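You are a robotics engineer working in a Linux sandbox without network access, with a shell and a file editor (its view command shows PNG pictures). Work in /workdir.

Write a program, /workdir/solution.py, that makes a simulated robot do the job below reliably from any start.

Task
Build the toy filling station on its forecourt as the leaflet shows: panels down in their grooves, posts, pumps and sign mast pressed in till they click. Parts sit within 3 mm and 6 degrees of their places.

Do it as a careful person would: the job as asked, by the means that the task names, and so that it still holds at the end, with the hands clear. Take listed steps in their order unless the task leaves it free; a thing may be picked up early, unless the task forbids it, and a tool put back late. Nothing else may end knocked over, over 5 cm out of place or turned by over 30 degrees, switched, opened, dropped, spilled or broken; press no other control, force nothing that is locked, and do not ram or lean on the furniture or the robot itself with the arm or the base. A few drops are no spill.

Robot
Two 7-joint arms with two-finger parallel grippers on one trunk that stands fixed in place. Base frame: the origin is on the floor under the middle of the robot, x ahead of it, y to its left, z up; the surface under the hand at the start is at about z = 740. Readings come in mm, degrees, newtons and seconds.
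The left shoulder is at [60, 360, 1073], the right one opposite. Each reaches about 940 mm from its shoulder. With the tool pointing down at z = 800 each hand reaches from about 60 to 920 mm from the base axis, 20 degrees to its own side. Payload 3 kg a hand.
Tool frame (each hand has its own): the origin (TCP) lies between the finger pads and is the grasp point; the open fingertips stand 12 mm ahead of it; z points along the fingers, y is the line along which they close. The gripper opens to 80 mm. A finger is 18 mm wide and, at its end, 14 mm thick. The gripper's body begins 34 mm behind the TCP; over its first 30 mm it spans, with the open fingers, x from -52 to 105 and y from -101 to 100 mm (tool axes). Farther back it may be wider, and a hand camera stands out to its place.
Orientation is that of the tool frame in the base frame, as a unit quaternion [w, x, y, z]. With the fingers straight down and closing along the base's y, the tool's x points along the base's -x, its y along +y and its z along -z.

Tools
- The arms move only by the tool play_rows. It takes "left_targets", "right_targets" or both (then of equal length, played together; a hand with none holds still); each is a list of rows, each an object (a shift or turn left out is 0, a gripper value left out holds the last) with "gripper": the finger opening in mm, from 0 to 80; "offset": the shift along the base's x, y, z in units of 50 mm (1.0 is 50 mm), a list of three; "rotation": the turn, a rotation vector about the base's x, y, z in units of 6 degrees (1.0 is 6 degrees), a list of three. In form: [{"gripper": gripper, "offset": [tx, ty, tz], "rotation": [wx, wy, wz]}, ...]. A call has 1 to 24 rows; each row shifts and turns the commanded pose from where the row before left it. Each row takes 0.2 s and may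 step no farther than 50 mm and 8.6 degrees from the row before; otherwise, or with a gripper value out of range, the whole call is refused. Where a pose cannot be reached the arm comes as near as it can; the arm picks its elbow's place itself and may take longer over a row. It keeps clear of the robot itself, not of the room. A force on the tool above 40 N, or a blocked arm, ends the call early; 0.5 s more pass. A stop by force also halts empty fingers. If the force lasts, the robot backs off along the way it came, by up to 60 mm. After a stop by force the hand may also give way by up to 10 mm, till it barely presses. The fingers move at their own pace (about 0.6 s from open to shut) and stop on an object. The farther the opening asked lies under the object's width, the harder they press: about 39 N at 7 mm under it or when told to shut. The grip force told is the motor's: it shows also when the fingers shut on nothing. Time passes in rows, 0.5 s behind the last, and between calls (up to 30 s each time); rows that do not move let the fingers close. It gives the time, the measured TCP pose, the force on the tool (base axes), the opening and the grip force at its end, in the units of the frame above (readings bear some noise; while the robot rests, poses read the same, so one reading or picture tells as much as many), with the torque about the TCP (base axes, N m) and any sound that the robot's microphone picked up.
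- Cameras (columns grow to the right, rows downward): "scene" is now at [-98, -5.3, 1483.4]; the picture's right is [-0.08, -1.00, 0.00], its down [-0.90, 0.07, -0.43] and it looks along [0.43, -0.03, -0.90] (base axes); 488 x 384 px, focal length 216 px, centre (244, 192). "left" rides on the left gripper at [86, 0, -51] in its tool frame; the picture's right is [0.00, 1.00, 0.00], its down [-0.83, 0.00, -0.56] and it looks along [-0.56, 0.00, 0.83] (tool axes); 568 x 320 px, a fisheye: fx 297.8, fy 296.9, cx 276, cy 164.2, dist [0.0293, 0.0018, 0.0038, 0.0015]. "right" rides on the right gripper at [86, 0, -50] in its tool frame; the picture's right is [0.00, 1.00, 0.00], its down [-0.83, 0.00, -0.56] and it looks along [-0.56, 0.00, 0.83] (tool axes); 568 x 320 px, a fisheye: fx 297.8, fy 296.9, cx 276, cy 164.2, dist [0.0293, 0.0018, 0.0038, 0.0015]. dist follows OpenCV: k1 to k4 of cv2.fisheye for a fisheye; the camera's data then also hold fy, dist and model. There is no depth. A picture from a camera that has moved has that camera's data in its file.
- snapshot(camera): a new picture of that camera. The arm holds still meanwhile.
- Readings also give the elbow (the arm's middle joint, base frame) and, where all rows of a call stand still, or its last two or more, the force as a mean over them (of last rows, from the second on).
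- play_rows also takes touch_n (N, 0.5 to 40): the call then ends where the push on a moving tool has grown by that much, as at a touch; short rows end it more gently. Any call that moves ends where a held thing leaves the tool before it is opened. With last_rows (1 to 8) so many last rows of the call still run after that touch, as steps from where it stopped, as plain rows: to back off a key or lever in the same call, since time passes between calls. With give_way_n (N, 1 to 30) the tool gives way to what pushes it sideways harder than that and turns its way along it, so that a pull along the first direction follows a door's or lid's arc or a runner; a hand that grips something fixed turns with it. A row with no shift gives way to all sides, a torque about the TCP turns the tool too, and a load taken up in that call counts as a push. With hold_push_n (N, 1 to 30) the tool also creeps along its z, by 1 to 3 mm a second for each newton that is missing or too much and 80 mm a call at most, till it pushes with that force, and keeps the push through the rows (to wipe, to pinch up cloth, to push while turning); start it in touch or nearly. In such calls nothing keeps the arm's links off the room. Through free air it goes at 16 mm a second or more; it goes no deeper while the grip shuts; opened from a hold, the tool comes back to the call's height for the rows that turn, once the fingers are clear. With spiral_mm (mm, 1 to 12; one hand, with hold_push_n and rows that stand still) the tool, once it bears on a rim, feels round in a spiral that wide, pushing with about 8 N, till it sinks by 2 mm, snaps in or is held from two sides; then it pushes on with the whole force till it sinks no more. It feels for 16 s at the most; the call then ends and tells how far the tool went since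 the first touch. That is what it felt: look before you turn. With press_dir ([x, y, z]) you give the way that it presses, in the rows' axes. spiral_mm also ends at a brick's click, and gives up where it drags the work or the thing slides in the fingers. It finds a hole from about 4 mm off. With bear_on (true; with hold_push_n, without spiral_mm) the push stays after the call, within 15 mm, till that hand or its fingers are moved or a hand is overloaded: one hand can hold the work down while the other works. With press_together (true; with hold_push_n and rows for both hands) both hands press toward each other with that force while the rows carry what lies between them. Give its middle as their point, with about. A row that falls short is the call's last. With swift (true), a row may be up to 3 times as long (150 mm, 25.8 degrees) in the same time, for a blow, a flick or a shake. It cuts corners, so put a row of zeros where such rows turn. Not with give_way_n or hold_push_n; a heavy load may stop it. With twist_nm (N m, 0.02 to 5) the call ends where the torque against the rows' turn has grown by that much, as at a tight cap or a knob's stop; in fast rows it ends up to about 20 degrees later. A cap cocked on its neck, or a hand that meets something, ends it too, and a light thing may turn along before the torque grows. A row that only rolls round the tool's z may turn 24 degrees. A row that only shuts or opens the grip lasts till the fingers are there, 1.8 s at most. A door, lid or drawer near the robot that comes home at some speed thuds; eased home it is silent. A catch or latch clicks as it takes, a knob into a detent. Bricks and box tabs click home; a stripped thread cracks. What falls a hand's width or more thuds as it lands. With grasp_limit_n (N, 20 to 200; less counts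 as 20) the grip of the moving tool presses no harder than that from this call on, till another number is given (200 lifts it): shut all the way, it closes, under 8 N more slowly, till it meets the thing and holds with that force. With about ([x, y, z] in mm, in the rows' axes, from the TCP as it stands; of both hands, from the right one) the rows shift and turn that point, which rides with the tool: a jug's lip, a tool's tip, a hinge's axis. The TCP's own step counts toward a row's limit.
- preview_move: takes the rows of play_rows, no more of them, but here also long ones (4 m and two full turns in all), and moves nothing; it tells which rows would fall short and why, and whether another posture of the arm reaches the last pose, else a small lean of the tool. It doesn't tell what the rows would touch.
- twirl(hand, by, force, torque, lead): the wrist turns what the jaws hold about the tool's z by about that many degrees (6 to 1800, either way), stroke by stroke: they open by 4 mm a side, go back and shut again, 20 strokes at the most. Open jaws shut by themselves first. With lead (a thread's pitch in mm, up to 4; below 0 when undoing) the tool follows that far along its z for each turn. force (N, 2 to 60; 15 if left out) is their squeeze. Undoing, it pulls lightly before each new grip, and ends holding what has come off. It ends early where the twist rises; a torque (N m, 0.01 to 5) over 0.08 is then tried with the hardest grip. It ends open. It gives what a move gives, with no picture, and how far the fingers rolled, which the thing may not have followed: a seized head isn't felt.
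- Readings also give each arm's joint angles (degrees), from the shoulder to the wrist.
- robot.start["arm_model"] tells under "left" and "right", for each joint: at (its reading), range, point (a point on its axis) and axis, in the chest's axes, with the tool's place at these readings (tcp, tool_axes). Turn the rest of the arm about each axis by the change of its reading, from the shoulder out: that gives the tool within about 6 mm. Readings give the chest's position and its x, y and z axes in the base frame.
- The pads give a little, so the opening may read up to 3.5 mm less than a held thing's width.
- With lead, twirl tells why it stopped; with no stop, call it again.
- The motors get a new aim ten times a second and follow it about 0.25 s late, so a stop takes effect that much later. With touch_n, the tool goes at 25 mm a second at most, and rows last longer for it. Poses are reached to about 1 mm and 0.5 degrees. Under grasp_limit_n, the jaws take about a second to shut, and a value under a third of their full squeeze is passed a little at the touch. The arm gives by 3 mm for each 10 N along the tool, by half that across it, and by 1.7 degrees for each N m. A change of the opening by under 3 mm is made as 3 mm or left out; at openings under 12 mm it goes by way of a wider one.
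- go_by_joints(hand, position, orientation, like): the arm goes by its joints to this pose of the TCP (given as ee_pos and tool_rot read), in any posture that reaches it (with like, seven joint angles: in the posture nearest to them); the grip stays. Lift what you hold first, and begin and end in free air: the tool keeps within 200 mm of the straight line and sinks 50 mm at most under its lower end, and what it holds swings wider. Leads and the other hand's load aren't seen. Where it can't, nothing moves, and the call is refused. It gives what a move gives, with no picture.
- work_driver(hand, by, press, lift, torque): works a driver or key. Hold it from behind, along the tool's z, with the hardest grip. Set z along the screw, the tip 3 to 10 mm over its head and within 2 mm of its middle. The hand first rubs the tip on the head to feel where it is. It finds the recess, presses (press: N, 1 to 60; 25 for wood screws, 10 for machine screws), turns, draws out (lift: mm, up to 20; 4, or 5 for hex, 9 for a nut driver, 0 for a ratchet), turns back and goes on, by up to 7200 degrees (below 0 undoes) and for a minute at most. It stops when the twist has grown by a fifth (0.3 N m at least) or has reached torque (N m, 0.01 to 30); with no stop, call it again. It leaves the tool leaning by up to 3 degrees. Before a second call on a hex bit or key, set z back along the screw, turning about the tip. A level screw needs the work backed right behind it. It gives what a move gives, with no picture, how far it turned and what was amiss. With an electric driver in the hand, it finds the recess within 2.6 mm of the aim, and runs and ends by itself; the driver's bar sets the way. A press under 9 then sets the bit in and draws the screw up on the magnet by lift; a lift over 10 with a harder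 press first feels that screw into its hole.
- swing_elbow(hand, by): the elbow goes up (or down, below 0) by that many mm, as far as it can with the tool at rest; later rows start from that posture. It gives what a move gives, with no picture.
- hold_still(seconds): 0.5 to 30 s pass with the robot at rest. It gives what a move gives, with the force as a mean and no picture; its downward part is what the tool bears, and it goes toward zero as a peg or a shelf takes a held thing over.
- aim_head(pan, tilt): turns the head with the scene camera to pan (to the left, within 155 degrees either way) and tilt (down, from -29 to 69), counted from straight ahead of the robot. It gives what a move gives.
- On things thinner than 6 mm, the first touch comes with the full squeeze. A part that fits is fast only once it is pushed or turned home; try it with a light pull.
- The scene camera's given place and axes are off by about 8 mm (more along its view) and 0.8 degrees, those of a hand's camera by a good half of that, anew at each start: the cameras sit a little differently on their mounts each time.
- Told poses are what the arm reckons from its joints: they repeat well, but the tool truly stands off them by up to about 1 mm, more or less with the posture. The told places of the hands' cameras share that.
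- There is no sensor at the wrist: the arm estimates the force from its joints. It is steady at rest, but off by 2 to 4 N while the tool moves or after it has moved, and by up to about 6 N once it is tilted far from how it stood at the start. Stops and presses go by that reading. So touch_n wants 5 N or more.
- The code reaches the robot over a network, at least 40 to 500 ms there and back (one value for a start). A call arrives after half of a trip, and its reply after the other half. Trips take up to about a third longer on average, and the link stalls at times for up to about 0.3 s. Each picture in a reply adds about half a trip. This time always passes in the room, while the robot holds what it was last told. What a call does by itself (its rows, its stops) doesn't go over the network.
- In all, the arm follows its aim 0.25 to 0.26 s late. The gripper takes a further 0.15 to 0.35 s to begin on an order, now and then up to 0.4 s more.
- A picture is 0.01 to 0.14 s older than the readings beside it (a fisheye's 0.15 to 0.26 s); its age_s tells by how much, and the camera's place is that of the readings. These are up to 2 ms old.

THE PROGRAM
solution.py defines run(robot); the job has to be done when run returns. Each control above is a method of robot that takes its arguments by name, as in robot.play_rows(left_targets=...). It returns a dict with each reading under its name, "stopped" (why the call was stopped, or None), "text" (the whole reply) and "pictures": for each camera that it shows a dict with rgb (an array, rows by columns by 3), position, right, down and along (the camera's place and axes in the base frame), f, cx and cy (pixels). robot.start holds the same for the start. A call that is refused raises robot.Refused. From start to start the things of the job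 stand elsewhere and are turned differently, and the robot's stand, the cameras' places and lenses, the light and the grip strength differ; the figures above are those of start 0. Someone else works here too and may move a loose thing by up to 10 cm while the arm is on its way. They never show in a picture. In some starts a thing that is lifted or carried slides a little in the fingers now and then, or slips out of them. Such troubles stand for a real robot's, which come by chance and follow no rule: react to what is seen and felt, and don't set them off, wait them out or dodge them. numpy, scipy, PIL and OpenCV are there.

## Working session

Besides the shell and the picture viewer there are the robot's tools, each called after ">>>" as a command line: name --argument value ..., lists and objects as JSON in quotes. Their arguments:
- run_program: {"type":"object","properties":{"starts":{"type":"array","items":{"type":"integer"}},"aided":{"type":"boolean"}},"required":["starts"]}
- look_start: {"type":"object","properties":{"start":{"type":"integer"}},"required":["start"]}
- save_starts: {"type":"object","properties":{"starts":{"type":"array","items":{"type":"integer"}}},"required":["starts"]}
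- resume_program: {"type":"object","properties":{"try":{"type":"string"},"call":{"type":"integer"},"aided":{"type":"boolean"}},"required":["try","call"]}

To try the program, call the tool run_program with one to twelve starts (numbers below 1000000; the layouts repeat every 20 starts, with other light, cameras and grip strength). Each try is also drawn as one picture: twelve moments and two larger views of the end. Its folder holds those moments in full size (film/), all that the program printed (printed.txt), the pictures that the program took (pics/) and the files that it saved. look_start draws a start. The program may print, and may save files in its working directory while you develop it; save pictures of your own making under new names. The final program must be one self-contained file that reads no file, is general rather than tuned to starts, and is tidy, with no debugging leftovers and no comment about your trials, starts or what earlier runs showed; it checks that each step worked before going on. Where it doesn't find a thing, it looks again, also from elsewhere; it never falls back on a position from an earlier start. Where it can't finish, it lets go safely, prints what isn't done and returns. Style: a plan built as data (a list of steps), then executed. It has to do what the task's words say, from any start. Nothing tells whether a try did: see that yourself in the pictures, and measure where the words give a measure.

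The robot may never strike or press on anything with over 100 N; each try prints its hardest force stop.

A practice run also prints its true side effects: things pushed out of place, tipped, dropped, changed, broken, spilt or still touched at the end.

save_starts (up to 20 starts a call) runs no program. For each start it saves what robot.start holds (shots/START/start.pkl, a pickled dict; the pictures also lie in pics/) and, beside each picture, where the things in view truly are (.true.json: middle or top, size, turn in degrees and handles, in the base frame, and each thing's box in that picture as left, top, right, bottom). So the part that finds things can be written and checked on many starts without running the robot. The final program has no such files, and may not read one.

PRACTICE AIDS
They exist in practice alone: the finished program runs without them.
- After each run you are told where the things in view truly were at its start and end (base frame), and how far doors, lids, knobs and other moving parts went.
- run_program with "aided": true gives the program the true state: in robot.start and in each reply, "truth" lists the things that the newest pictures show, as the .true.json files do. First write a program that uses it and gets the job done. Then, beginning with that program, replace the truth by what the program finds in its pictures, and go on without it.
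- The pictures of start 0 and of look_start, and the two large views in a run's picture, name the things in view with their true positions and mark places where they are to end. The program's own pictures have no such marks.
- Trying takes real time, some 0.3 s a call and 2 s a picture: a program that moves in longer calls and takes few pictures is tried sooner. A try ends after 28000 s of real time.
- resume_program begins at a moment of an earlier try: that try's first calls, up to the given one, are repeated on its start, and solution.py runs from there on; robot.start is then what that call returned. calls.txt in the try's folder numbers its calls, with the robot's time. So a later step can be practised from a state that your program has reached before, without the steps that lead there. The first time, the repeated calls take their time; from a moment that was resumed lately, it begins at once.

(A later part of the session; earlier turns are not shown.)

View /tmp/m.png

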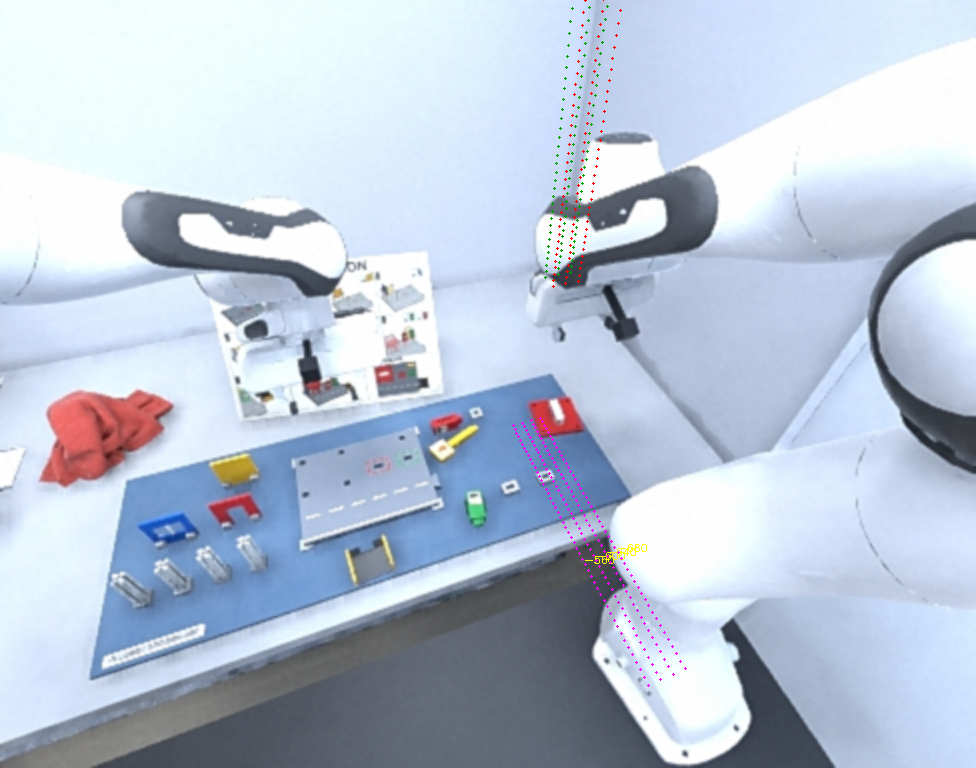

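```bash
cd /workdir && wc -l src/*.py && cat src/a_geom.py src/b_shapes.py
```

```text
   73 src/a_geom.py
  210 src/b_shapes.py
  249 src/c_fit.py
   82 src/d_find.py
  101 src/e_parts.py
  223 src/f_arm.py
  192 src/g_site.py
  162 src/h_route.py
  194 src/i_job.py
 1486 total
"""Builds the toy filling station as its leaflet shows.

The parts are found by fitting their shapes to the hand cameras' pictures. Grips and
hand-overs are chosen with a model of the arms and hands, and every step is checked.
Lengths are in mm, angles in degrees; a pose is a 4 x 4 matrix.
"""
import contextlib
import functools
import itertools

import cv2
import numpy as np
from scipy.spatial import ConvexHull
from scipy.spatial.transform import Rotation

inv = np.linalg.inv
norm = np.linalg.norm


# ---------------------------------------------------------------- poses

def pose(place=(0, 0, 0), axes=np.eye(3)):
    T = np.eye(4)
    T[:3, :3], T[:3, 3] = axes, place
    return T


def shift(x=0.0, y=0.0, z=0.0):
    return pose((x, y, z))


def twist(v):
    return pose(v[:3], Rotation.from_rotvec(np.radians(v[3:])).as_matrix())


def turn(axis, angle):
    return twist(np.eye(6)[3 + "xyz".index(axis)] * angle)


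def rotvec(axes):
    return np.degrees(Rotation.from_matrix(axes[:3, :3]).as_rotvec())


def apply(T, points):
    return np.asarray(points, float) @ T[:3, :3].T + T[:3, 3]


def unit(v):
    return v / (norm(v, axis=-1, keepdims=True) + 1e-12)


def apart(A, B):
    """Distance and angle between two poses."""
    return norm(A[:3, 3] - B[:3, 3]), norm(rotvec(A @ inv(B)))


def between(A, B, share):
    axes = Rotation.from_rotvec(np.radians(rotvec(B @ inv(A))) * share).as_matrix()
    return pose(A[:3, 3] + share * (B[:3, 3] - A[:3, 3]), axes @ A[:3, :3])


def heading(T):
    return np.degrees(np.arctan2(T[1, 0], T[0, 0]))


def lean(tool):
    """How far the fingers point away from straight down."""
    return np.degrees(np.arccos(np.clip(-tool[2, 2], -1, 1)))


DOWN = turn("y", 180)


# ---------------------------------------------------------------- shapes of the kit

def box(x, y, z):
    """Corners of a box; a single number stands for a span about zero."""
    spans = [(-s / 2, s / 2) if np.isscalar(s) else s for s in (x, y, z)]
    return np.array(list(itertools.product(*spans)), float)


def prism(outline, low, high):
    return np.array([(x, y, z) for x, y in outline for z in (low, high)], float)


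def rectangle(x, y, width, depth):
    return [(x + i * width / 2, y + j * depth / 2) for i, j in ((-1, -1), (1, -1), (1, 1), (-1, 1))]


def circle(x, y, radius, sides=12):
    return [(x + radius * np.cos(a), y + radius * np.sin(a))
            for a in (np.arange(sides) + 0.5) * 2 * np.pi / sides]


def planes_of(corners):
    return np.unique(np.round(ConvexHull(corners).equations, 5) + 0.0, axis=0)


class Shape:
    """A rigid thing: convex pieces that take up room, and edges that show in a picture."""

    def __init__(self, spacing=2.0):
        self.spacing = spacing
        self.pieces, self.planes, self.colours, self.lines, self.skin, self.labels = [], [], [], [], [], []

    def solid(self, corners, colour=None, rounded=0.0):
        """Adds a convex piece; without a colour its edges are not looked for."""
        planes = planes_of(corners)
        self.pieces.append(corners)
        self.planes.append(planes)
        self.colours.append(colour)
        on = np.abs(corners @ planes[:, :3].T + planes[:, 3]) < 0.01
        for i, j in itertools.combinations(range(len(planes)), 2):
            ends = corners[on[:, i] & on[:, j]]
            if len(ends) == 2:
                self.skin.append(np.linspace(*ends, 2 + int(norm(ends[1] - ends[0]) / self.spacing / 3)))
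                if colour:
                    self.lines.append((*ends, planes[i, :3], planes[j, :3], rounded, colour))
        return self

    def mark(self, outline, face, colour):
        """Adds a flat outline, given anticlockwise in the xy plane of the pose face."""
        points = apply(face, [(x, y, 0) for x, y in outline])
        self.labels.append((points, face[:3, 2]))
        for a, b in zip(points, np.roll(points, -1, axis=0)):
            self.lines.append((a, b, face[:3, 2], np.cross(unit(b - a), face[:3, 2]), -1.0, colour))
        return self

    def finish(self):
        rows = []
        for index, (a, b, first, second, rounded, colour) in enumerate(self.lines):
            length = norm(b - a)
            margin = min(1.0 + max(rounded, 0), length / 2)
            for s in np.linspace(margin, length - margin, max(1, round((length - margin) / self.spacing))):
                rows.append((a + unit(b - a) * s, unit(b - a), first, second, rounded, colour, index))
        if rows:
            point, _, first, second, rounded, _, _ = columns = [np.array(c) for c in zip(*rows)]
            aside = 0.2 * (first - second) + 0.05 * (first + second) * -1
            joint = (rounded >= 0) & ((self.distance(point + aside) < 0)
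                                      | (self.distance(point - 0.1 * (first + second) - aside) < 0))
            (self.point, self.tangent, self.first, self.second,
             self.rounded, self.colour, self.line) = [c[~joint] for c in columns]
        self.corners, self.skin = np.vstack(self.pieces), np.unique(np.vstack(self.skin), axis=0)
        self.middle = (self.corners.min(0) + self.corners.max(0)) / 2
        self.radius = norm(self.corners - self.middle, axis=1).max()
        return self

    def distance(self, points):
        """A lower bound of each point's distance to the shape; negative inside."""
        return np.min([(points @ p[:, :3].T + p[:, 3]).max(1) for p in self.planes], axis=0)

    def hides(self, points, eye):
        """Tells which points have the shape between them and the eye."""
        hidden = np.zeros(len(points), bool)
        for p in self.planes:
            start, end = points @ p[:, :3].T + p[:, 3], p[:, :3] @ eye + p[:, 3]
            cross = start / np.where(np.abs(start - end) < 1e-9, 1e-9, start - end)
            enter = np.where(start > 0, np.where(end > 0, 2.0, cross), 0.0).max(1)
            leave = np.where((start <= 0) & (end > 0), cross, 1.0).min(1)
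            hidden |= enter < leave
        return hidden


# The forecourt's frame lies in the middle of its top: x to the ramp's end, y from the road
# to the back. A part's frame lies where it meets what it stands on, with the same axes.
SLAB, BOARD = 14.0, 8.0
BOARD_SIZE, BOARD_MIDDLE = (860, 340), (20, -15)
POST_HEIGHT, PEG, PIN = 69.0, 9.7, 8.0
POST_HOLES = [(-102, 76), (-30, 76), (-102, 4), (-30, 4)]
MAST_HOLE, RED_HOLE, GREEN_HOLE = (86, 72), (30, 22), (86, 22)
TAB_Y = -41.9
POST_HOLDERS = [(-185 - 55 * i, -95) for i in range(4)]
PANEL_HOLDERS = [(-210, 80), (-310, -5), (-210, -5)]
FRONT, BACK = turn("x", 90), turn("z", 180) @ turn("x", 90)


def forecourt_shape():
    shape = Shape(3.0).solid(box(229.8, 179.9, (-SLAB, 0)), "grey")
    shape.solid(prism([(114.9, TAB_Y - 9.6), (126.3, TAB_Y - 15.4), (126.3, TAB_Y + 15.4),
                       (114.9, TAB_Y + 9.6)], -SLAB, 0), "grey")
    shape.lines = [line for line in shape.lines if line[0][2] == line[1][2] == 0]
    for x, y in POST_HOLES + [MAST_HOLE]:
        shape.mark(rectangle(x, y, 10.55, 10.55), pose(), "dark")
    for x, y in (RED_HOLE, GREEN_HOLE):
        shape.mark(rectangle(x, y, 16.6, 8.6), pose(), "dark")
    for i in range(6):
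        shape.mark(rectangle(-93.6 + 37.64 * i, -43.65, 23.1, 3.9), shift(z=0.4), "light")
    return shape.finish()


def holders_shape():
    """The sockets, clips and corner brackets on the kit's board."""
    shape = Shape()
    for x, y in POST_HOLDERS:
        shape.solid(box(21, 21, (-SLAB, -3)) + (x, y, 0))
    for (x, y), side in itertools.product(PANEL_HOLDERS, (-22, 22)):
        shape.solid(box(12, 19, (-SLAB, 2)) + (x + side, y, 0))
    for x, y, width, depth in ((245, 96, 21, 21), (245, -101, 27, 19), (315, -101, 27, 19)):
        shape.solid(box(width, depth, (-SLAB, -3)) + (x, y, 0))
    for x, y in rectangle(0, 0, 219, 169):
        shape.solid(box(21, 21, (-SLAB, -6)) + (x, y, 0))
    return shape.finish()


def post_shape():
    shape = Shape().solid(box(10, 10, (-PEG, 0)), "grey").solid(box(8, 8, (0, POST_HEIGHT)))
    for x, y in rectangle(0, 0, 10.45, 10.45):
        shape.solid(box(5.6, 5.6, (0, POST_HEIGHT)) + (x, y, 0), "grey")
    return shape.solid(box(6.2, 6.2, (POST_HEIGHT - 2, POST_HEIGHT + PIN)), "grey", 3.0).finish()


def panel_shape(colour, opening=0.0, sill=0.0, lintel=0.0):
    shape = Shape()
    for x, z in (((-31.4, -opening / 2), (0, 68.8)), ((opening / 2, 31.4), (0, 68.8)),
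                 (opening, (0, sill)), (opening, (lintel, 68.8))):
        if x and z[1]:
            shape.solid(box(x, 4, z), colour)
    return shape.finish()


def roof_shape():
    shape = Shape(3.0).solid(box(92, 92, (0, 8)), "red").solid(box(53.8, 15.9, (8, 28)), "grey", 1.0)
    for x, y in rectangle(0, 0, 72, 72):
        shape.mark(circle(x, y, 3.7), shift(z=8), "dark")
    return shape.finish()


def mast_shape():
    shape = Shape().solid(box(10, 10, (-PEG, 0)), "yellow").solid(box(13.5, 13.5, (0, 61.8)), "yellow")
    shape.solid(box(39.8, 14.2, (61.8, 95.7)), "yellow", 2.5)
    for side in (FRONT, BACK):
        shape.mark(rectangle(0, 78.8, 34.25, 28.25), side @ shift(z=7.35), "pale")
    return shape.finish()


def pump_shape(colour):
    shape = Shape().solid(box(15.85, 7.95, (-PEG, 0)), colour).solid(box(27.85, 19.7, (0, 53.65)), colour, 2.4)
    for side in (FRONT, BACK):
        shape.mark(rectangle(0, 37.85, 20.15, 22.15), side @ shift(z=10.25), "pale")
    return shape.finish()


def ramp_shape():
    shape = Shape()
    for side in (-1, 1):
        shape.solid(box((0.3, 55.1), (28.05, 31.8), (0, 20)) * (1, side, 1), "yellow")
        shape.solid(prism([(0.1, 11.25), (12.1, 16.8), (12.1, 28.05), (0.1, 28.05)], 0, SLAB) * (1, side, 1), "grey")
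    slope = [(x, y, z) for x, z in ((12.1, 0), (49, 0), (12.1, SLAB)) for y in (-28.05, 28.05)]
    return shape.solid(np.array(slope, float), "grey").finish()


@functools.lru_cache(maxsize=None)
def fingers_shape(gap):
    shape = Shape()
    for side in (-1, 1):
        for corners in (box(18, (0, 15), (-10, 12)),
                        np.vstack([box(18, (3, 15), (-11, -10)), box(21, (8, 27), (-35, -22))])):
            shape.solid((corners + (0, gap / 2, 0)) * (1, side, 1))
    return shape.finish()


def hand_shape():
    """The hand with its camera and wrist, in the tool's frame."""
    shape = Shape(4.0)
    shape.solid(np.vstack([box(38, 196, (-35, -34)), box(48, 206, (-100, -48)), box(62, 90, (-100, -60))]))
    shape.solid(box((-52, -25), 40, (-90, -45)))
    shape.solid(np.vstack([box((71, 106), 34, (-78, -45)), box((25, 26), 14, (-106, -90))]))
    shape.solid(prism(circle(0, 0, 90, 8), -140, -105)).solid(prism(circle(0, 0, 55, 8), -260, -100))
    return shape.finish()


def ground_shape():
    """The table and the kit's board on it."""
    shape = Shape(100.0).solid(box(2400, 1600, (-SLAB - 60, -SLAB - BOARD)))
    return shape.solid(box(*BOARD_SIZE, (-SLAB - BOARD, -SLAB)) + (*BOARD_MIDDLE, 0)).finish()


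def backdrop_shape():
    """The room behind the board, where the leaflet stands and the hands do well to keep out."""
    return Shape(20.0).solid(np.vstack([box(900, (175, 480), (-SLAB - BOARD, -SLAB)),
                                        box(900, (350, 480), (240, 250))])).finish()
```

```bash
cd /workdir && cat src/c_fit.py src/d_find.py src/e_parts.py
```

```text
# ---------------------------------------------------------------- fitting shapes to pictures

def tone(rgb, colour):
    """How well pixels show a colour, from 0 to 1."""
    r, g, b = np.moveaxis(rgb, -1, 0)
    top = np.maximum(np.maximum(r, g), b) + 12.0
    if colour == "red":
        value = (r - np.maximum(g, b) - 0.6 * np.maximum(g - b, 0)) / top / 0.36
    elif colour == "green":
        value = (g - np.maximum(r, b)) / top / 0.22
    elif colour == "yellow":
        value = np.minimum(g - b, r - b) / top / 0.3
    elif colour == "blue":
        value = ((b - r) / top - 0.5) / 0.2
    else:
        value = 1.4 - (top - 12.0 - np.minimum(np.minimum(r, g), b)) / top / 0.3
    return np.clip(value, 0.0, 1.0)


class View:
    """One picture with its camera. mount is the camera's true pose in its told one."""

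    def __init__(self, picture, mount=np.eye(4)):
        self.rgb = cv2.GaussianBlur(picture["rgb"].astype(np.float32), (0, 0), 0.6)
        u, _, v = np.linalg.svd(np.column_stack([picture[k] for k in ("right", "down", "along")]))
        self.told = pose(picture["position"], u @ v)
        self.pose = self.told @ mount
        self.focal = np.array([picture["f"], picture.get("fy", picture["f"])])
        self.centre = np.array([picture["cx"], picture["cy"]]) - 0.5
        self.bend = picture.get("dist")
        self.screens = []

    def project(self, points):
        local = (points - self.pose[:3, 3]) @ self.pose[:3, :3]
        if self.bend is None:
            return local[..., :2] / np.maximum(local[..., 2:], 1.0) * self.focal + self.centre
        off = norm(local[..., :2], axis=-1) + 1e-9
        angle = np.arctan2(off, local[..., 2])
        bent = angle * np.polyval([*self.bend[::-1], 1.0], angle ** 2)
        return local[..., :2] * (bent / off)[..., None] * self.focal + self.centre

    def on_level(self, pixel, height):
        """The point at this height that a pixel shows."""
        flat = (pixel - self.centre) / self.focal
        angle = np.arctan(norm(flat)) if self.bend is None else norm(flat)
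        for _ in range(0 if self.bend is None else 4):
            angle = norm(flat) / np.polyval([*self.bend[::-1], 1.0], angle ** 2)
        ray = self.pose[:3, :3] @ [*unit(flat) * np.sin(angle), np.cos(angle)]
        return self.pose[:3, 3] + ray * (height - self.pose[2, 3]) / min(ray[2], -0.05)

    def inside(self, pixels, border=3):
        limit = np.array(self.rgb.shape[1::-1]) - 1 - border
        return np.all((pixels > border) & (pixels < limit), axis=-1)

    def sample(self, pixels):
        pixels = pixels.astype(np.float32)
        return cv2.remap(self.rgb, pixels[..., 0], pixels[..., 1], cv2.INTER_CUBIC,
                         borderMode=cv2.BORDER_REPLICATE)

    def open_to(self, points, bodies=()):
        """Tells which points lie in the picture with nothing known before them."""
        seen = self.inside(self.project(points))
        seen[seen] = in_sight(points[seen], self.pose[:3, 3], [*self.screens, *bodies])
        return seen

    def shows(self, body, others):
        """Tells whether most of a body is in the picture, and near enough to be made out."""
        points = apply(body.pose, body.shape.skin)
        return norm(body.middle - self.pose[:3, 3]) < 380 and self.open_to(points + (0, 0, 1), others).mean() > 0.7


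class Body:
    """A shape at a pose."""

    def __init__(self, shape, at):
        self.shape, self.pose = shape, at

    @property
    def middle(self):
        return apply(self.pose, self.shape.middle)

    @property
    def corners(self):
        return apply(self.pose, self.shape.corners)


def in_sight(points, eye, bodies):
    """Tells which points have none of the bodies between them and the eye."""
    seen = np.ones(len(points), bool)
    for body in bodies:
        if seen.any():
            back = inv(body.pose)
            seen[seen] = ~body.shape.hides(apply(back, points[seen]), apply(back, eye))
    return seen


def clearance(bodies, others, enough=30.0):
    """The least distance between two sets of bodies, as far as it is under enough."""
    least = enough
    for one, two in itertools.product(bodies, others):
        for a, b in ((one, two), (two, one)):
            if norm(a.middle - b.middle) < a.shape.radius + b.shape.radius + least:
                points = apply(inv(b.pose) @ a.pose, a.shape.skin)
                near = (points > b.shape.corners.min(0) - least) & (points < b.shape.corners.max(0) + least)
                least = b.shape.distance(points[near.all(1)]).min(initial=least)
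    return least


def visible_edges(view, body, bodies):
    """Points on the body's edges that the view shows, in the body's frame."""
    s = body.shape
    sight = unit(apply(inv(body.pose), view.pose[:3, 3]) - s.point)
    one, two = (s.first * sight).sum(1), (s.second * sight).sum(1)
    flat = s.rounded < 0
    outline = ~flat & ((one > 0) != (two > 0))
    crease = (s.rounded == 0) & (one > 0.15) & (two > 0.15)
    outward = unit(np.cross(s.tangent, sight))
    side = np.where(flat[:, None], s.second, s.first + s.second)
    outward *= np.sign((outward * side).sum(1))[:, None]
    point = s.point + np.maximum(s.rounded, 0)[:, None] * (outward - s.first - s.second)
    end_on = np.abs((s.tangent * sight).sum(1)) > 0.93
    index = np.flatnonzero((outline | crease | (flat & (one > 0.25))) & ~end_on)
    probe = point + np.where(flat[:, None], 0.3 * s.first + 0.7 * s.second, 0.6 * outward + 0.3 * sight)
    probe += np.maximum(s.rounded, 0)[:, None] * outward * 0.5
    index = index[view.open_to(apply(body.pose, probe[index]), bodies)]
    return dict(point=point[index], tangent=s.tangent[index], outward=outward[index], line=s.line[index],
                colour=np.where(crease[index], "crease", s.colour[index]))


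def find_edges(view, body, bodies, reach):
    """Looks for each visible edge point within reach pixels, across the edge."""
    edges = visible_edges(view, body, bodies)
    if not len(edges["point"]):
        return None
    pixel = view.project(apply(body.pose, edges["point"]))
    along = view.project(apply(body.pose, edges["point"] + 0.5 * edges["tangent"])) - pixel
    span = 2 * body.shape.spacing * norm(along, axis=1)
    along = unit(along)
    across = along[:, ::-1] * (1, -1)
    beyond = view.project(apply(body.pose, edges["point"] + 0.5 * edges["outward"])) - pixel
    across *= np.sign((across * beyond).sum(1))[:, None]
    steps = np.arange(-reach - 2.5, reach + 2.6, 0.5)
    track = pixel[:, None] + steps[:, None] * across[:, None]
    profile = sum(view.sample(track + k * along[:, None]) for k in (-1, 0, 1)) / 3
    inner, outer = profile[:, :-8], profile[:, 8:]
    change = profile[:, 5:-3] - profile[:, 3:-5]
    steps = steps[4:-4]
    strength = norm(change, axis=2)
    gate = np.ones_like(strength)
    for colour in set(edges["colour"]):
        rows = edges["colour"] == colour
        contrast = (outer[rows] - inner[rows]).sum(2) / ((outer[rows] + inner[rows]).sum(2) + 40)
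        if colour == "dark":
            gate[rows] = np.clip(contrast * 6, 0, 1) * (change[rows].sum(2) > 0)
        elif colour == "light":
            gate[rows] = np.clip(-contrast * 12, 0, 1) * (change[rows].sum(2) < 0)
        elif colour not in ("crease", "grey"):
            gate[rows] = np.clip(1.5 * (tone(inner[rows], colour) - tone(outer[rows], colour)), 0, 1)
    middle = strength[:, 1:-1]
    peak = (middle >= strength[:, :-2]) & (middle > strength[:, 2:]) & (gate[:, 1:-1] > 0.2)
    score = peak * np.sqrt(middle) * gate[:, 1:-1] * np.exp(-(steps[1:-1] / reach) ** 2)
    rows, best = np.arange(len(score)), score.argmax(1) + 1
    before, top, after = (strength[rows, best + k] for k in (-1, 0, 1))
    offset = steps[best] + 0.25 * (before - after) / np.minimum(before - 2 * top + after, -1e-6)
    found = (score.max(1) > 0) & (top > 7)
    offset = np.where(found, offset, 0.0)
    share = 1 / np.bincount(edges["line"])[edges["line"]] + span / 30
    quality = found * np.clip(top / 25, 0, 1) * np.where(edges["colour"] == "crease", 0.5, 1.0)
    edges.update(pixel=pixel + offset[:, None] * across, across=across, offset=offset, found=found,
                 weight=quality * np.minimum(share, 1.0))
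    return edges


class Freedom:
    """Lets bodies or views move together in a fit, by about sigma along and about a frame's axes.

    Without a frame each one moves in its own. shift is how far the fit has moved them.
    """

    def __init__(self, things, sigma, frame=None):
        self.things, self.sigma, self.shift = things, np.array(sigma, float), np.zeros(6)
        self.frames = {} if frame is None else {thing: inv(thing.pose) @ frame for thing in things}

    def move(self, step):
        self.shift += step
        for thing in self.things:
            frame = self.frames.get(thing, np.eye(4))
            thing.pose = thing.pose @ frame @ twist(step) @ inv(frame)

    def effect(self, thing, points, slope):
        frame = thing.pose @ self.frames.get(thing, np.eye(4))
        arm, push = apply(inv(frame), points), slope @ frame[:3, :3]
        return np.hstack([push, np.radians(np.cross(arm, push))])


def fit(views, bodies, freedoms, reaches=(6, 3, 2), others=()):
    """Moves what is free until the bodies' edges lie on those in the pictures.

    Gives each body's agreement.
    """
    everything = [*bodies, *others]
    prior = np.concatenate([np.maximum(f.sigma, 1e-4) for f in freedoms]) ** -2.0
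    for reach in reaches:
        matches = [(v, b, find_edges(v, b, everything, reach)) for v in views for b in bodies]
        matches = [m for m in matches if m[2]]
        for scale in np.array([0.8, 0.5, 0.3, 0.25]) * reach:
            moved = np.concatenate([f.shift for f in freedoms])
            matrix, vector = np.diag(prior), -prior * moved
            for view, body, e in matches:
                points = apply(body.pose, e["point"])
                pixel = view.project(points)
                e["miss"] = ((e["pixel"] - pixel) * e["across"]).sum(1)
                slope = np.stack([((view.project(points + 0.1 * d) - pixel) * e["across"]).sum(1) / 0.1
                                  for d in np.eye(3)], axis=1)
                J = np.zeros((len(points), len(prior)))
                for i, f in enumerate(freedoms):
                    if body in f.things:
                        J[:, 6 * i:6 * i + 6] += f.effect(body, points, slope)
                    if view in f.things:
                        J[:, 6 * i:6 * i + 6] -= f.effect(view, points, slope)
                weight = e["weight"] / (1 + (e["miss"] / scale) ** 2) ** 2 / (0.15 * reach) ** 2
                matrix += J.T @ (J * weight[:, None])
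                vector += J.T @ (e["miss"] * weight)
            for f, step in zip(freedoms, np.linalg.solve(matrix, vector).reshape(-1, 6)):
                f.move(step)
    return [agreement([e for _, b, e in matches if b is body]) for body in bodies]


def agreement(matches):
    """How well the edges that should show lie on edges in the pictures, from 0 to 1, and their number.

    A short edge counts nearly as much as a long one, since only the ends show a lengthwise shift.
    """
    near = np.concatenate([[], *(e["found"] * np.exp(-e["miss"] ** 2 / 1.5) for e in matches)])
    weight = np.concatenate([[], *((e["colour"] != "crease") / np.bincount(e["line"])[e["line"]] ** 0.8
                                   for e in matches)])
    return near @ weight / max(weight.sum(), 1e-6), np.count_nonzero(weight)


def best_fit(views, body, starts, sigma, reaches, others=(), frame=None):
    """Fits the body from several starting poses, leaves it at the best and gives that one's agreement."""
    tries = []
    for body.pose in starts:
        share, count = fit(views, [body], [Freedom([body], sigma, frame)], reaches, others)[0]
        tries.append((share * count / (count + 8), body.pose))
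    share, body.pose = max(tries, key=lambda t: t[0])
    return share


# ---------------------------------------------------------------- finding things in pictures

def rough_forecourt(view, height):
    """Finds the grey forecourt on its blue board. Gives its pose and how alike the picture is."""
    step, half = 5.0, 100
    x, y = np.meshgrid(np.arange(-300, 1500, step), np.arange(-900, 900, step))
    pixels = view.project(np.dstack([x, y, np.full_like(x, height)]))
    red, _, blue = np.moveaxis(view.sample(pixels), -1, 0)
    blueness = (np.clip((blue - red) / (blue + 20), 0.0, 0.4) * view.inside(pixels)).astype(np.float32)
    grid = np.dstack([*np.meshgrid(*[np.arange(-half, half + 1) * step] * 2), np.zeros((2 * half + 1,) * 2)])
    tries = []
    for angle in range(-150, -29, 3):
        local = apply(turn("z", -angle), grid)[..., :2]
        beyond = (np.abs(local - BOARD_MIDDLE) - np.divide(BOARD_SIZE, 2)).max(2)
        slab = (np.abs(local) < (115, 90)).all(2)
        kinds = (slab, (beyond < 0) & ~slab, (beyond >= 0) & (beyond < 40))
        template = sum(weight * kind / kind.sum() for weight, kind in zip((-0.5, 1.0, -0.5), kinds))
        scores = cv2.matchTemplate(blueness, template.astype(np.float32), cv2.TM_CCORR)
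        _, score, _, (column, row) = cv2.minMaxLoc(scores)
        at = row + half, column + half
        tries.append((score / 0.3, shift(x[at], y[at], height) @ turn("z", angle)))
    return max(tries, key=lambda t: t[0])


def paint(view, body, colour, canvas, corner=(0, 0)):
    """Draws a body: 1 where it shows the colour, 2 where it doesn't, 3 on its labels."""
    shape, eye = body.shape, apply(inv(body.pose), view.pose[:3, 3])
    order = np.argsort([-norm(piece.mean(0) - eye) for piece in shape.pieces])
    patches = [(shape.pieces[i], 1 if shape.colours[i] == colour else 2) for i in order]
    patches += [(points, 3) for points, facing in shape.labels if (eye - points[0]) @ facing > 0]
    for points, value in patches:
        pixels = np.round((view.project(apply(body.pose, points)) - corner) * 16).astype(np.int32)
        cv2.fillConvexPoly(canvas, cv2.convexHull(pixels), value, shift=4)
    return canvas


def sightings(view, part, known, ground, most=6):
    """Poses at which the part would explain a patch of its colour in the picture, likeliest first."""
    shown = tone(view.rgb, part.colour).astype(np.float32)
    taken = np.zeros(shown.shape, np.uint8)
    for body in known:
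        if part.colour in body.shape.colours and view.inside(view.project(body.middle), -60):
            paint(view, body, part.colour, taken)
    shown[cv2.dilate(taken, np.ones((5, 5))) > 0] = 0
    mask = cv2.morphologyEx((shown > 0.5).astype(np.uint8), cv2.MORPH_CLOSE, np.ones((3, 3)))
    _, _, patches, middles = cv2.connectedComponentsWithStats(mask)
    found = []
    for (left, top, width, height, area), middle in zip(patches[1:], middles[1:]):
        spot = view.on_level(middle, ground.pose[2, 3])
        size = view.focal[0] / norm(spot - view.pose[:3, 3])
        if not 120 < area / size ** 2 < 25000 or not 0.3 < size < 6:
            continue
        half = int(part.shape.radius * size * 1.25) + 5
        region = np.pad(shown, 2 * half)[top:top + height + 4 * half, left:left + width + 4 * half]
        for rest, angle in itertools.product(part.rests, range(0, 360, 12)):
            guess = Body(part.shape, lay(part.shape, turn("z", angle) @ rest, spot, ground))
            centre = view.project(guess.middle)
            canvas = paint(view, guess, part.colour, np.zeros((2 * half + 1,) * 2, np.uint8), centre - half)
            inside = canvas == 1
            around = (cv2.dilate(canvas, np.ones((7, 7))) > 0) & ~inside & (canvas != 3)
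            template = inside / max(inside.sum(), 1) - around / max(around.sum(), 1)
            scores = cv2.matchTemplate(region, template.astype(np.float32), cv2.TM_CCORR)
            _, score, _, place = cv2.minMaxLoc(scores)
            if score > 0.45:
                there = view.on_level(np.add(place, (left, top)) - half, guess.middle[2])
                found.append((score, lay(part.shape, turn("z", angle) @ rest, there, ground)))
    best = []
    for _, at in sorted(found, key=lambda f: -f[0]):
        if len(best) < most and not any(part.is_near(at, other, 15, 30) for other in best):
            best.append(at)
    return best


def lay(shape, attitude, spot, ground):
    """The pose of a shape that rests in this attitude, with its middle over the spot."""
    local = apply(inv(ground.pose), spot)[:2]
    on_board, on_slab = (np.abs(local - BOARD_MIDDLE) < np.divide(BOARD_SIZE, 2)).all(), (abs(local) < (115, 90)).all()
    level = ground.pose[2, 3] - SLAB * (not on_slab) - BOARD * (not on_board)
    middle = apply(attitude, shape.middle)
    return shift(*(spot - middle)[:2], level - apply(attitude, shape.corners)[:, 2].min()) @ attitude


# ---------------------------------------------------------------- the parts and the plan

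class Grip:
    """A way to hold a part: the tool's pose in the part's frame."""

    def __init__(self, at, width, cost=0.0):
        self.pose, self.width, self.cost = at, width, cost


def grips(*holds):
    """Grips all round each hold: (closing axis, width, middle, how far the tool may stay back, cost)."""
    found = []
    for axis, width, middle, backs, cost in holds:
        for side, angle, back in itertools.product((1, -1), range(0, 360, 10), backs):
            y = side * np.eye(3)["xyz".index(axis)]
            z = apply(turn(axis, angle), np.roll(y, 1))
            at = pose(middle - back * z, np.column_stack([np.cross(y, z), y, z]))
            found.append(Grip(at, width, cost + (back - backs[0]) / 10))
    return found


class Kind:
    """What parts of one kind have in common.

    lead is how far a part goes down once it has entered its place, rests are the attitudes
    in which it can lie, and twins the turns that leave it looking the same.
    """

    def __init__(self, shape, colour, lead, grips, rests, twins=(0, 180), clicks=False):
        self.shape, self.colour, self.lead, self.grips, self.clicks = shape, colour, lead, grips, clicks
        self.rests, self.twins = rests, [turn("z", angle) for angle in twins]


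UPRIGHT, ON_BACK, ON_SIDE, ON_HEAD = np.eye(4), turn("x", -90), turn("y", 90), turn("x", 180)


def panel(colour, *opening):
    holds = grips(("y", 4.0, (0, 0, 60), [0], 0), ("x", 62.8, (0, 0, 18), [10.5], 1))
    return Kind(panel_shape(colour, *opening), colour, POST_HEIGHT + PIN, holds, [ON_BACK])


def pump(colour):
    holds = grips(*[(axis, width, (0, 0, z), [0, 4, 8], 0)
                    for axis, width in (("x", 27.9), ("y", 19.8)) for z in (10, 44)],
                  ("z", 63.4, (0, 0, 22), [0, 4, 8], 2))
    return Kind(pump_shape(colour), colour, PEG, holds, [ON_BACK, ON_SIDE, ON_HEAD], clicks=True)


POST = Kind(post_shape(), "grey", PEG,
            grips(*[(axis, 16.0, (0, 0, z), backs, 0) for axis in "xy" for z, backs in ((59, [0]), (14, [6, 9]))]),
            [ON_BACK], (0, 90, 180, 270), clicks=True)
MAST = Kind(mast_shape(), "yellow", PEG,
            grips(*[(axis, 13.5, (0, 0, z), [7, 10], 0) for axis in "xy" for z in (6, 17, 28, 39, 50)],
                  ("y", 14.2, (0, 0, 85), [0], 0), ("x", 39.8, (0, 0, 85), [0, 7, 10], 0),
                  ("x", 39.8, (0, 0, 72), [7, 10], 0)),
            [ON_BACK, turn("y", 81)], clicks=True)
ROOF = Kind(roof_shape(), "red", PIN, grips(("y", 15.9, (0, 0, 18), [4, 7], 0)), [UPRIGHT])
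RAMP = Kind(ramp_shape(), "yellow", SLAB,
            grips(*[("y", 63.6, (x, 0, 10), [4, 7, 15], cost) for x, cost in ((27, 0), (12, 0.5), (43, 0.5))],
                  *[("x", 54.8, (27.7, y, 10), [4, 7, 15], 3) for y in (-25, 25)]),
            [UPRIGHT, ON_HEAD, ON_BACK], (0,))


class Part(Body):
    """One step of the plan: a part, its place on the forecourt and the holder that it comes in.

    Its pose is None while it isn't known where it is.
    """

    def __init__(self, name, kind, place, holder=None):
        self.__dict__.update(vars(kind))
        super().__init__(kind.shape, None)
        self.name, self.place, self.holder = name, place, holder
        self.placed, self.last, self.failed = False, None, []
        self.nose, self.top = kind.shape.corners[:, 2].min(), kind.shape.corners[:, 2].max()

    def lose(self):
        self.last, self.pose, self.placed = self.middle, None, False

    def is_near(self, one, other, distance, angle):
        gaps = [apart(one @ twin @ pose(self.shape.middle), other @ pose(self.shape.middle)) for twin in self.twins]
        return any(d < distance and a < angle for d, a in gaps)


def leaflet():
    """The steps in the leaflet's order."""
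    wall, window, door = (shift(*holder, -SLAB) for holder in PANEL_HOLDERS)
    return [
        *[Part(f"post {i + 1}", POST, shift(*hole), shift(*holder, -3))
          for i, (hole, holder) in enumerate(zip(POST_HOLES, POST_HOLDERS))],
        Part("yellow wall", panel("yellow"), shift(-66, 76), wall),
        Part("blue window", panel("blue", 42.5, 22.0, 49.8), shift(-102, 40) @ turn("z", 90), window),
        Part("red door", panel("red", 26.7, 0.0, 47.0), shift(-66, 4), door),
        Part("roof", ROOF, shift(-66, 40, POST_HEIGHT)),
        Part("sign mast", MAST, shift(*MAST_HOLE)),
        Part("red pump", pump("red"), shift(*RED_HOLE)),
        Part("green pump", pump("green"), shift(*GREEN_HOLE)),
        Part("ramp", RAMP, shift(115.5, TAB_Y, -SLAB)),
    ]
```

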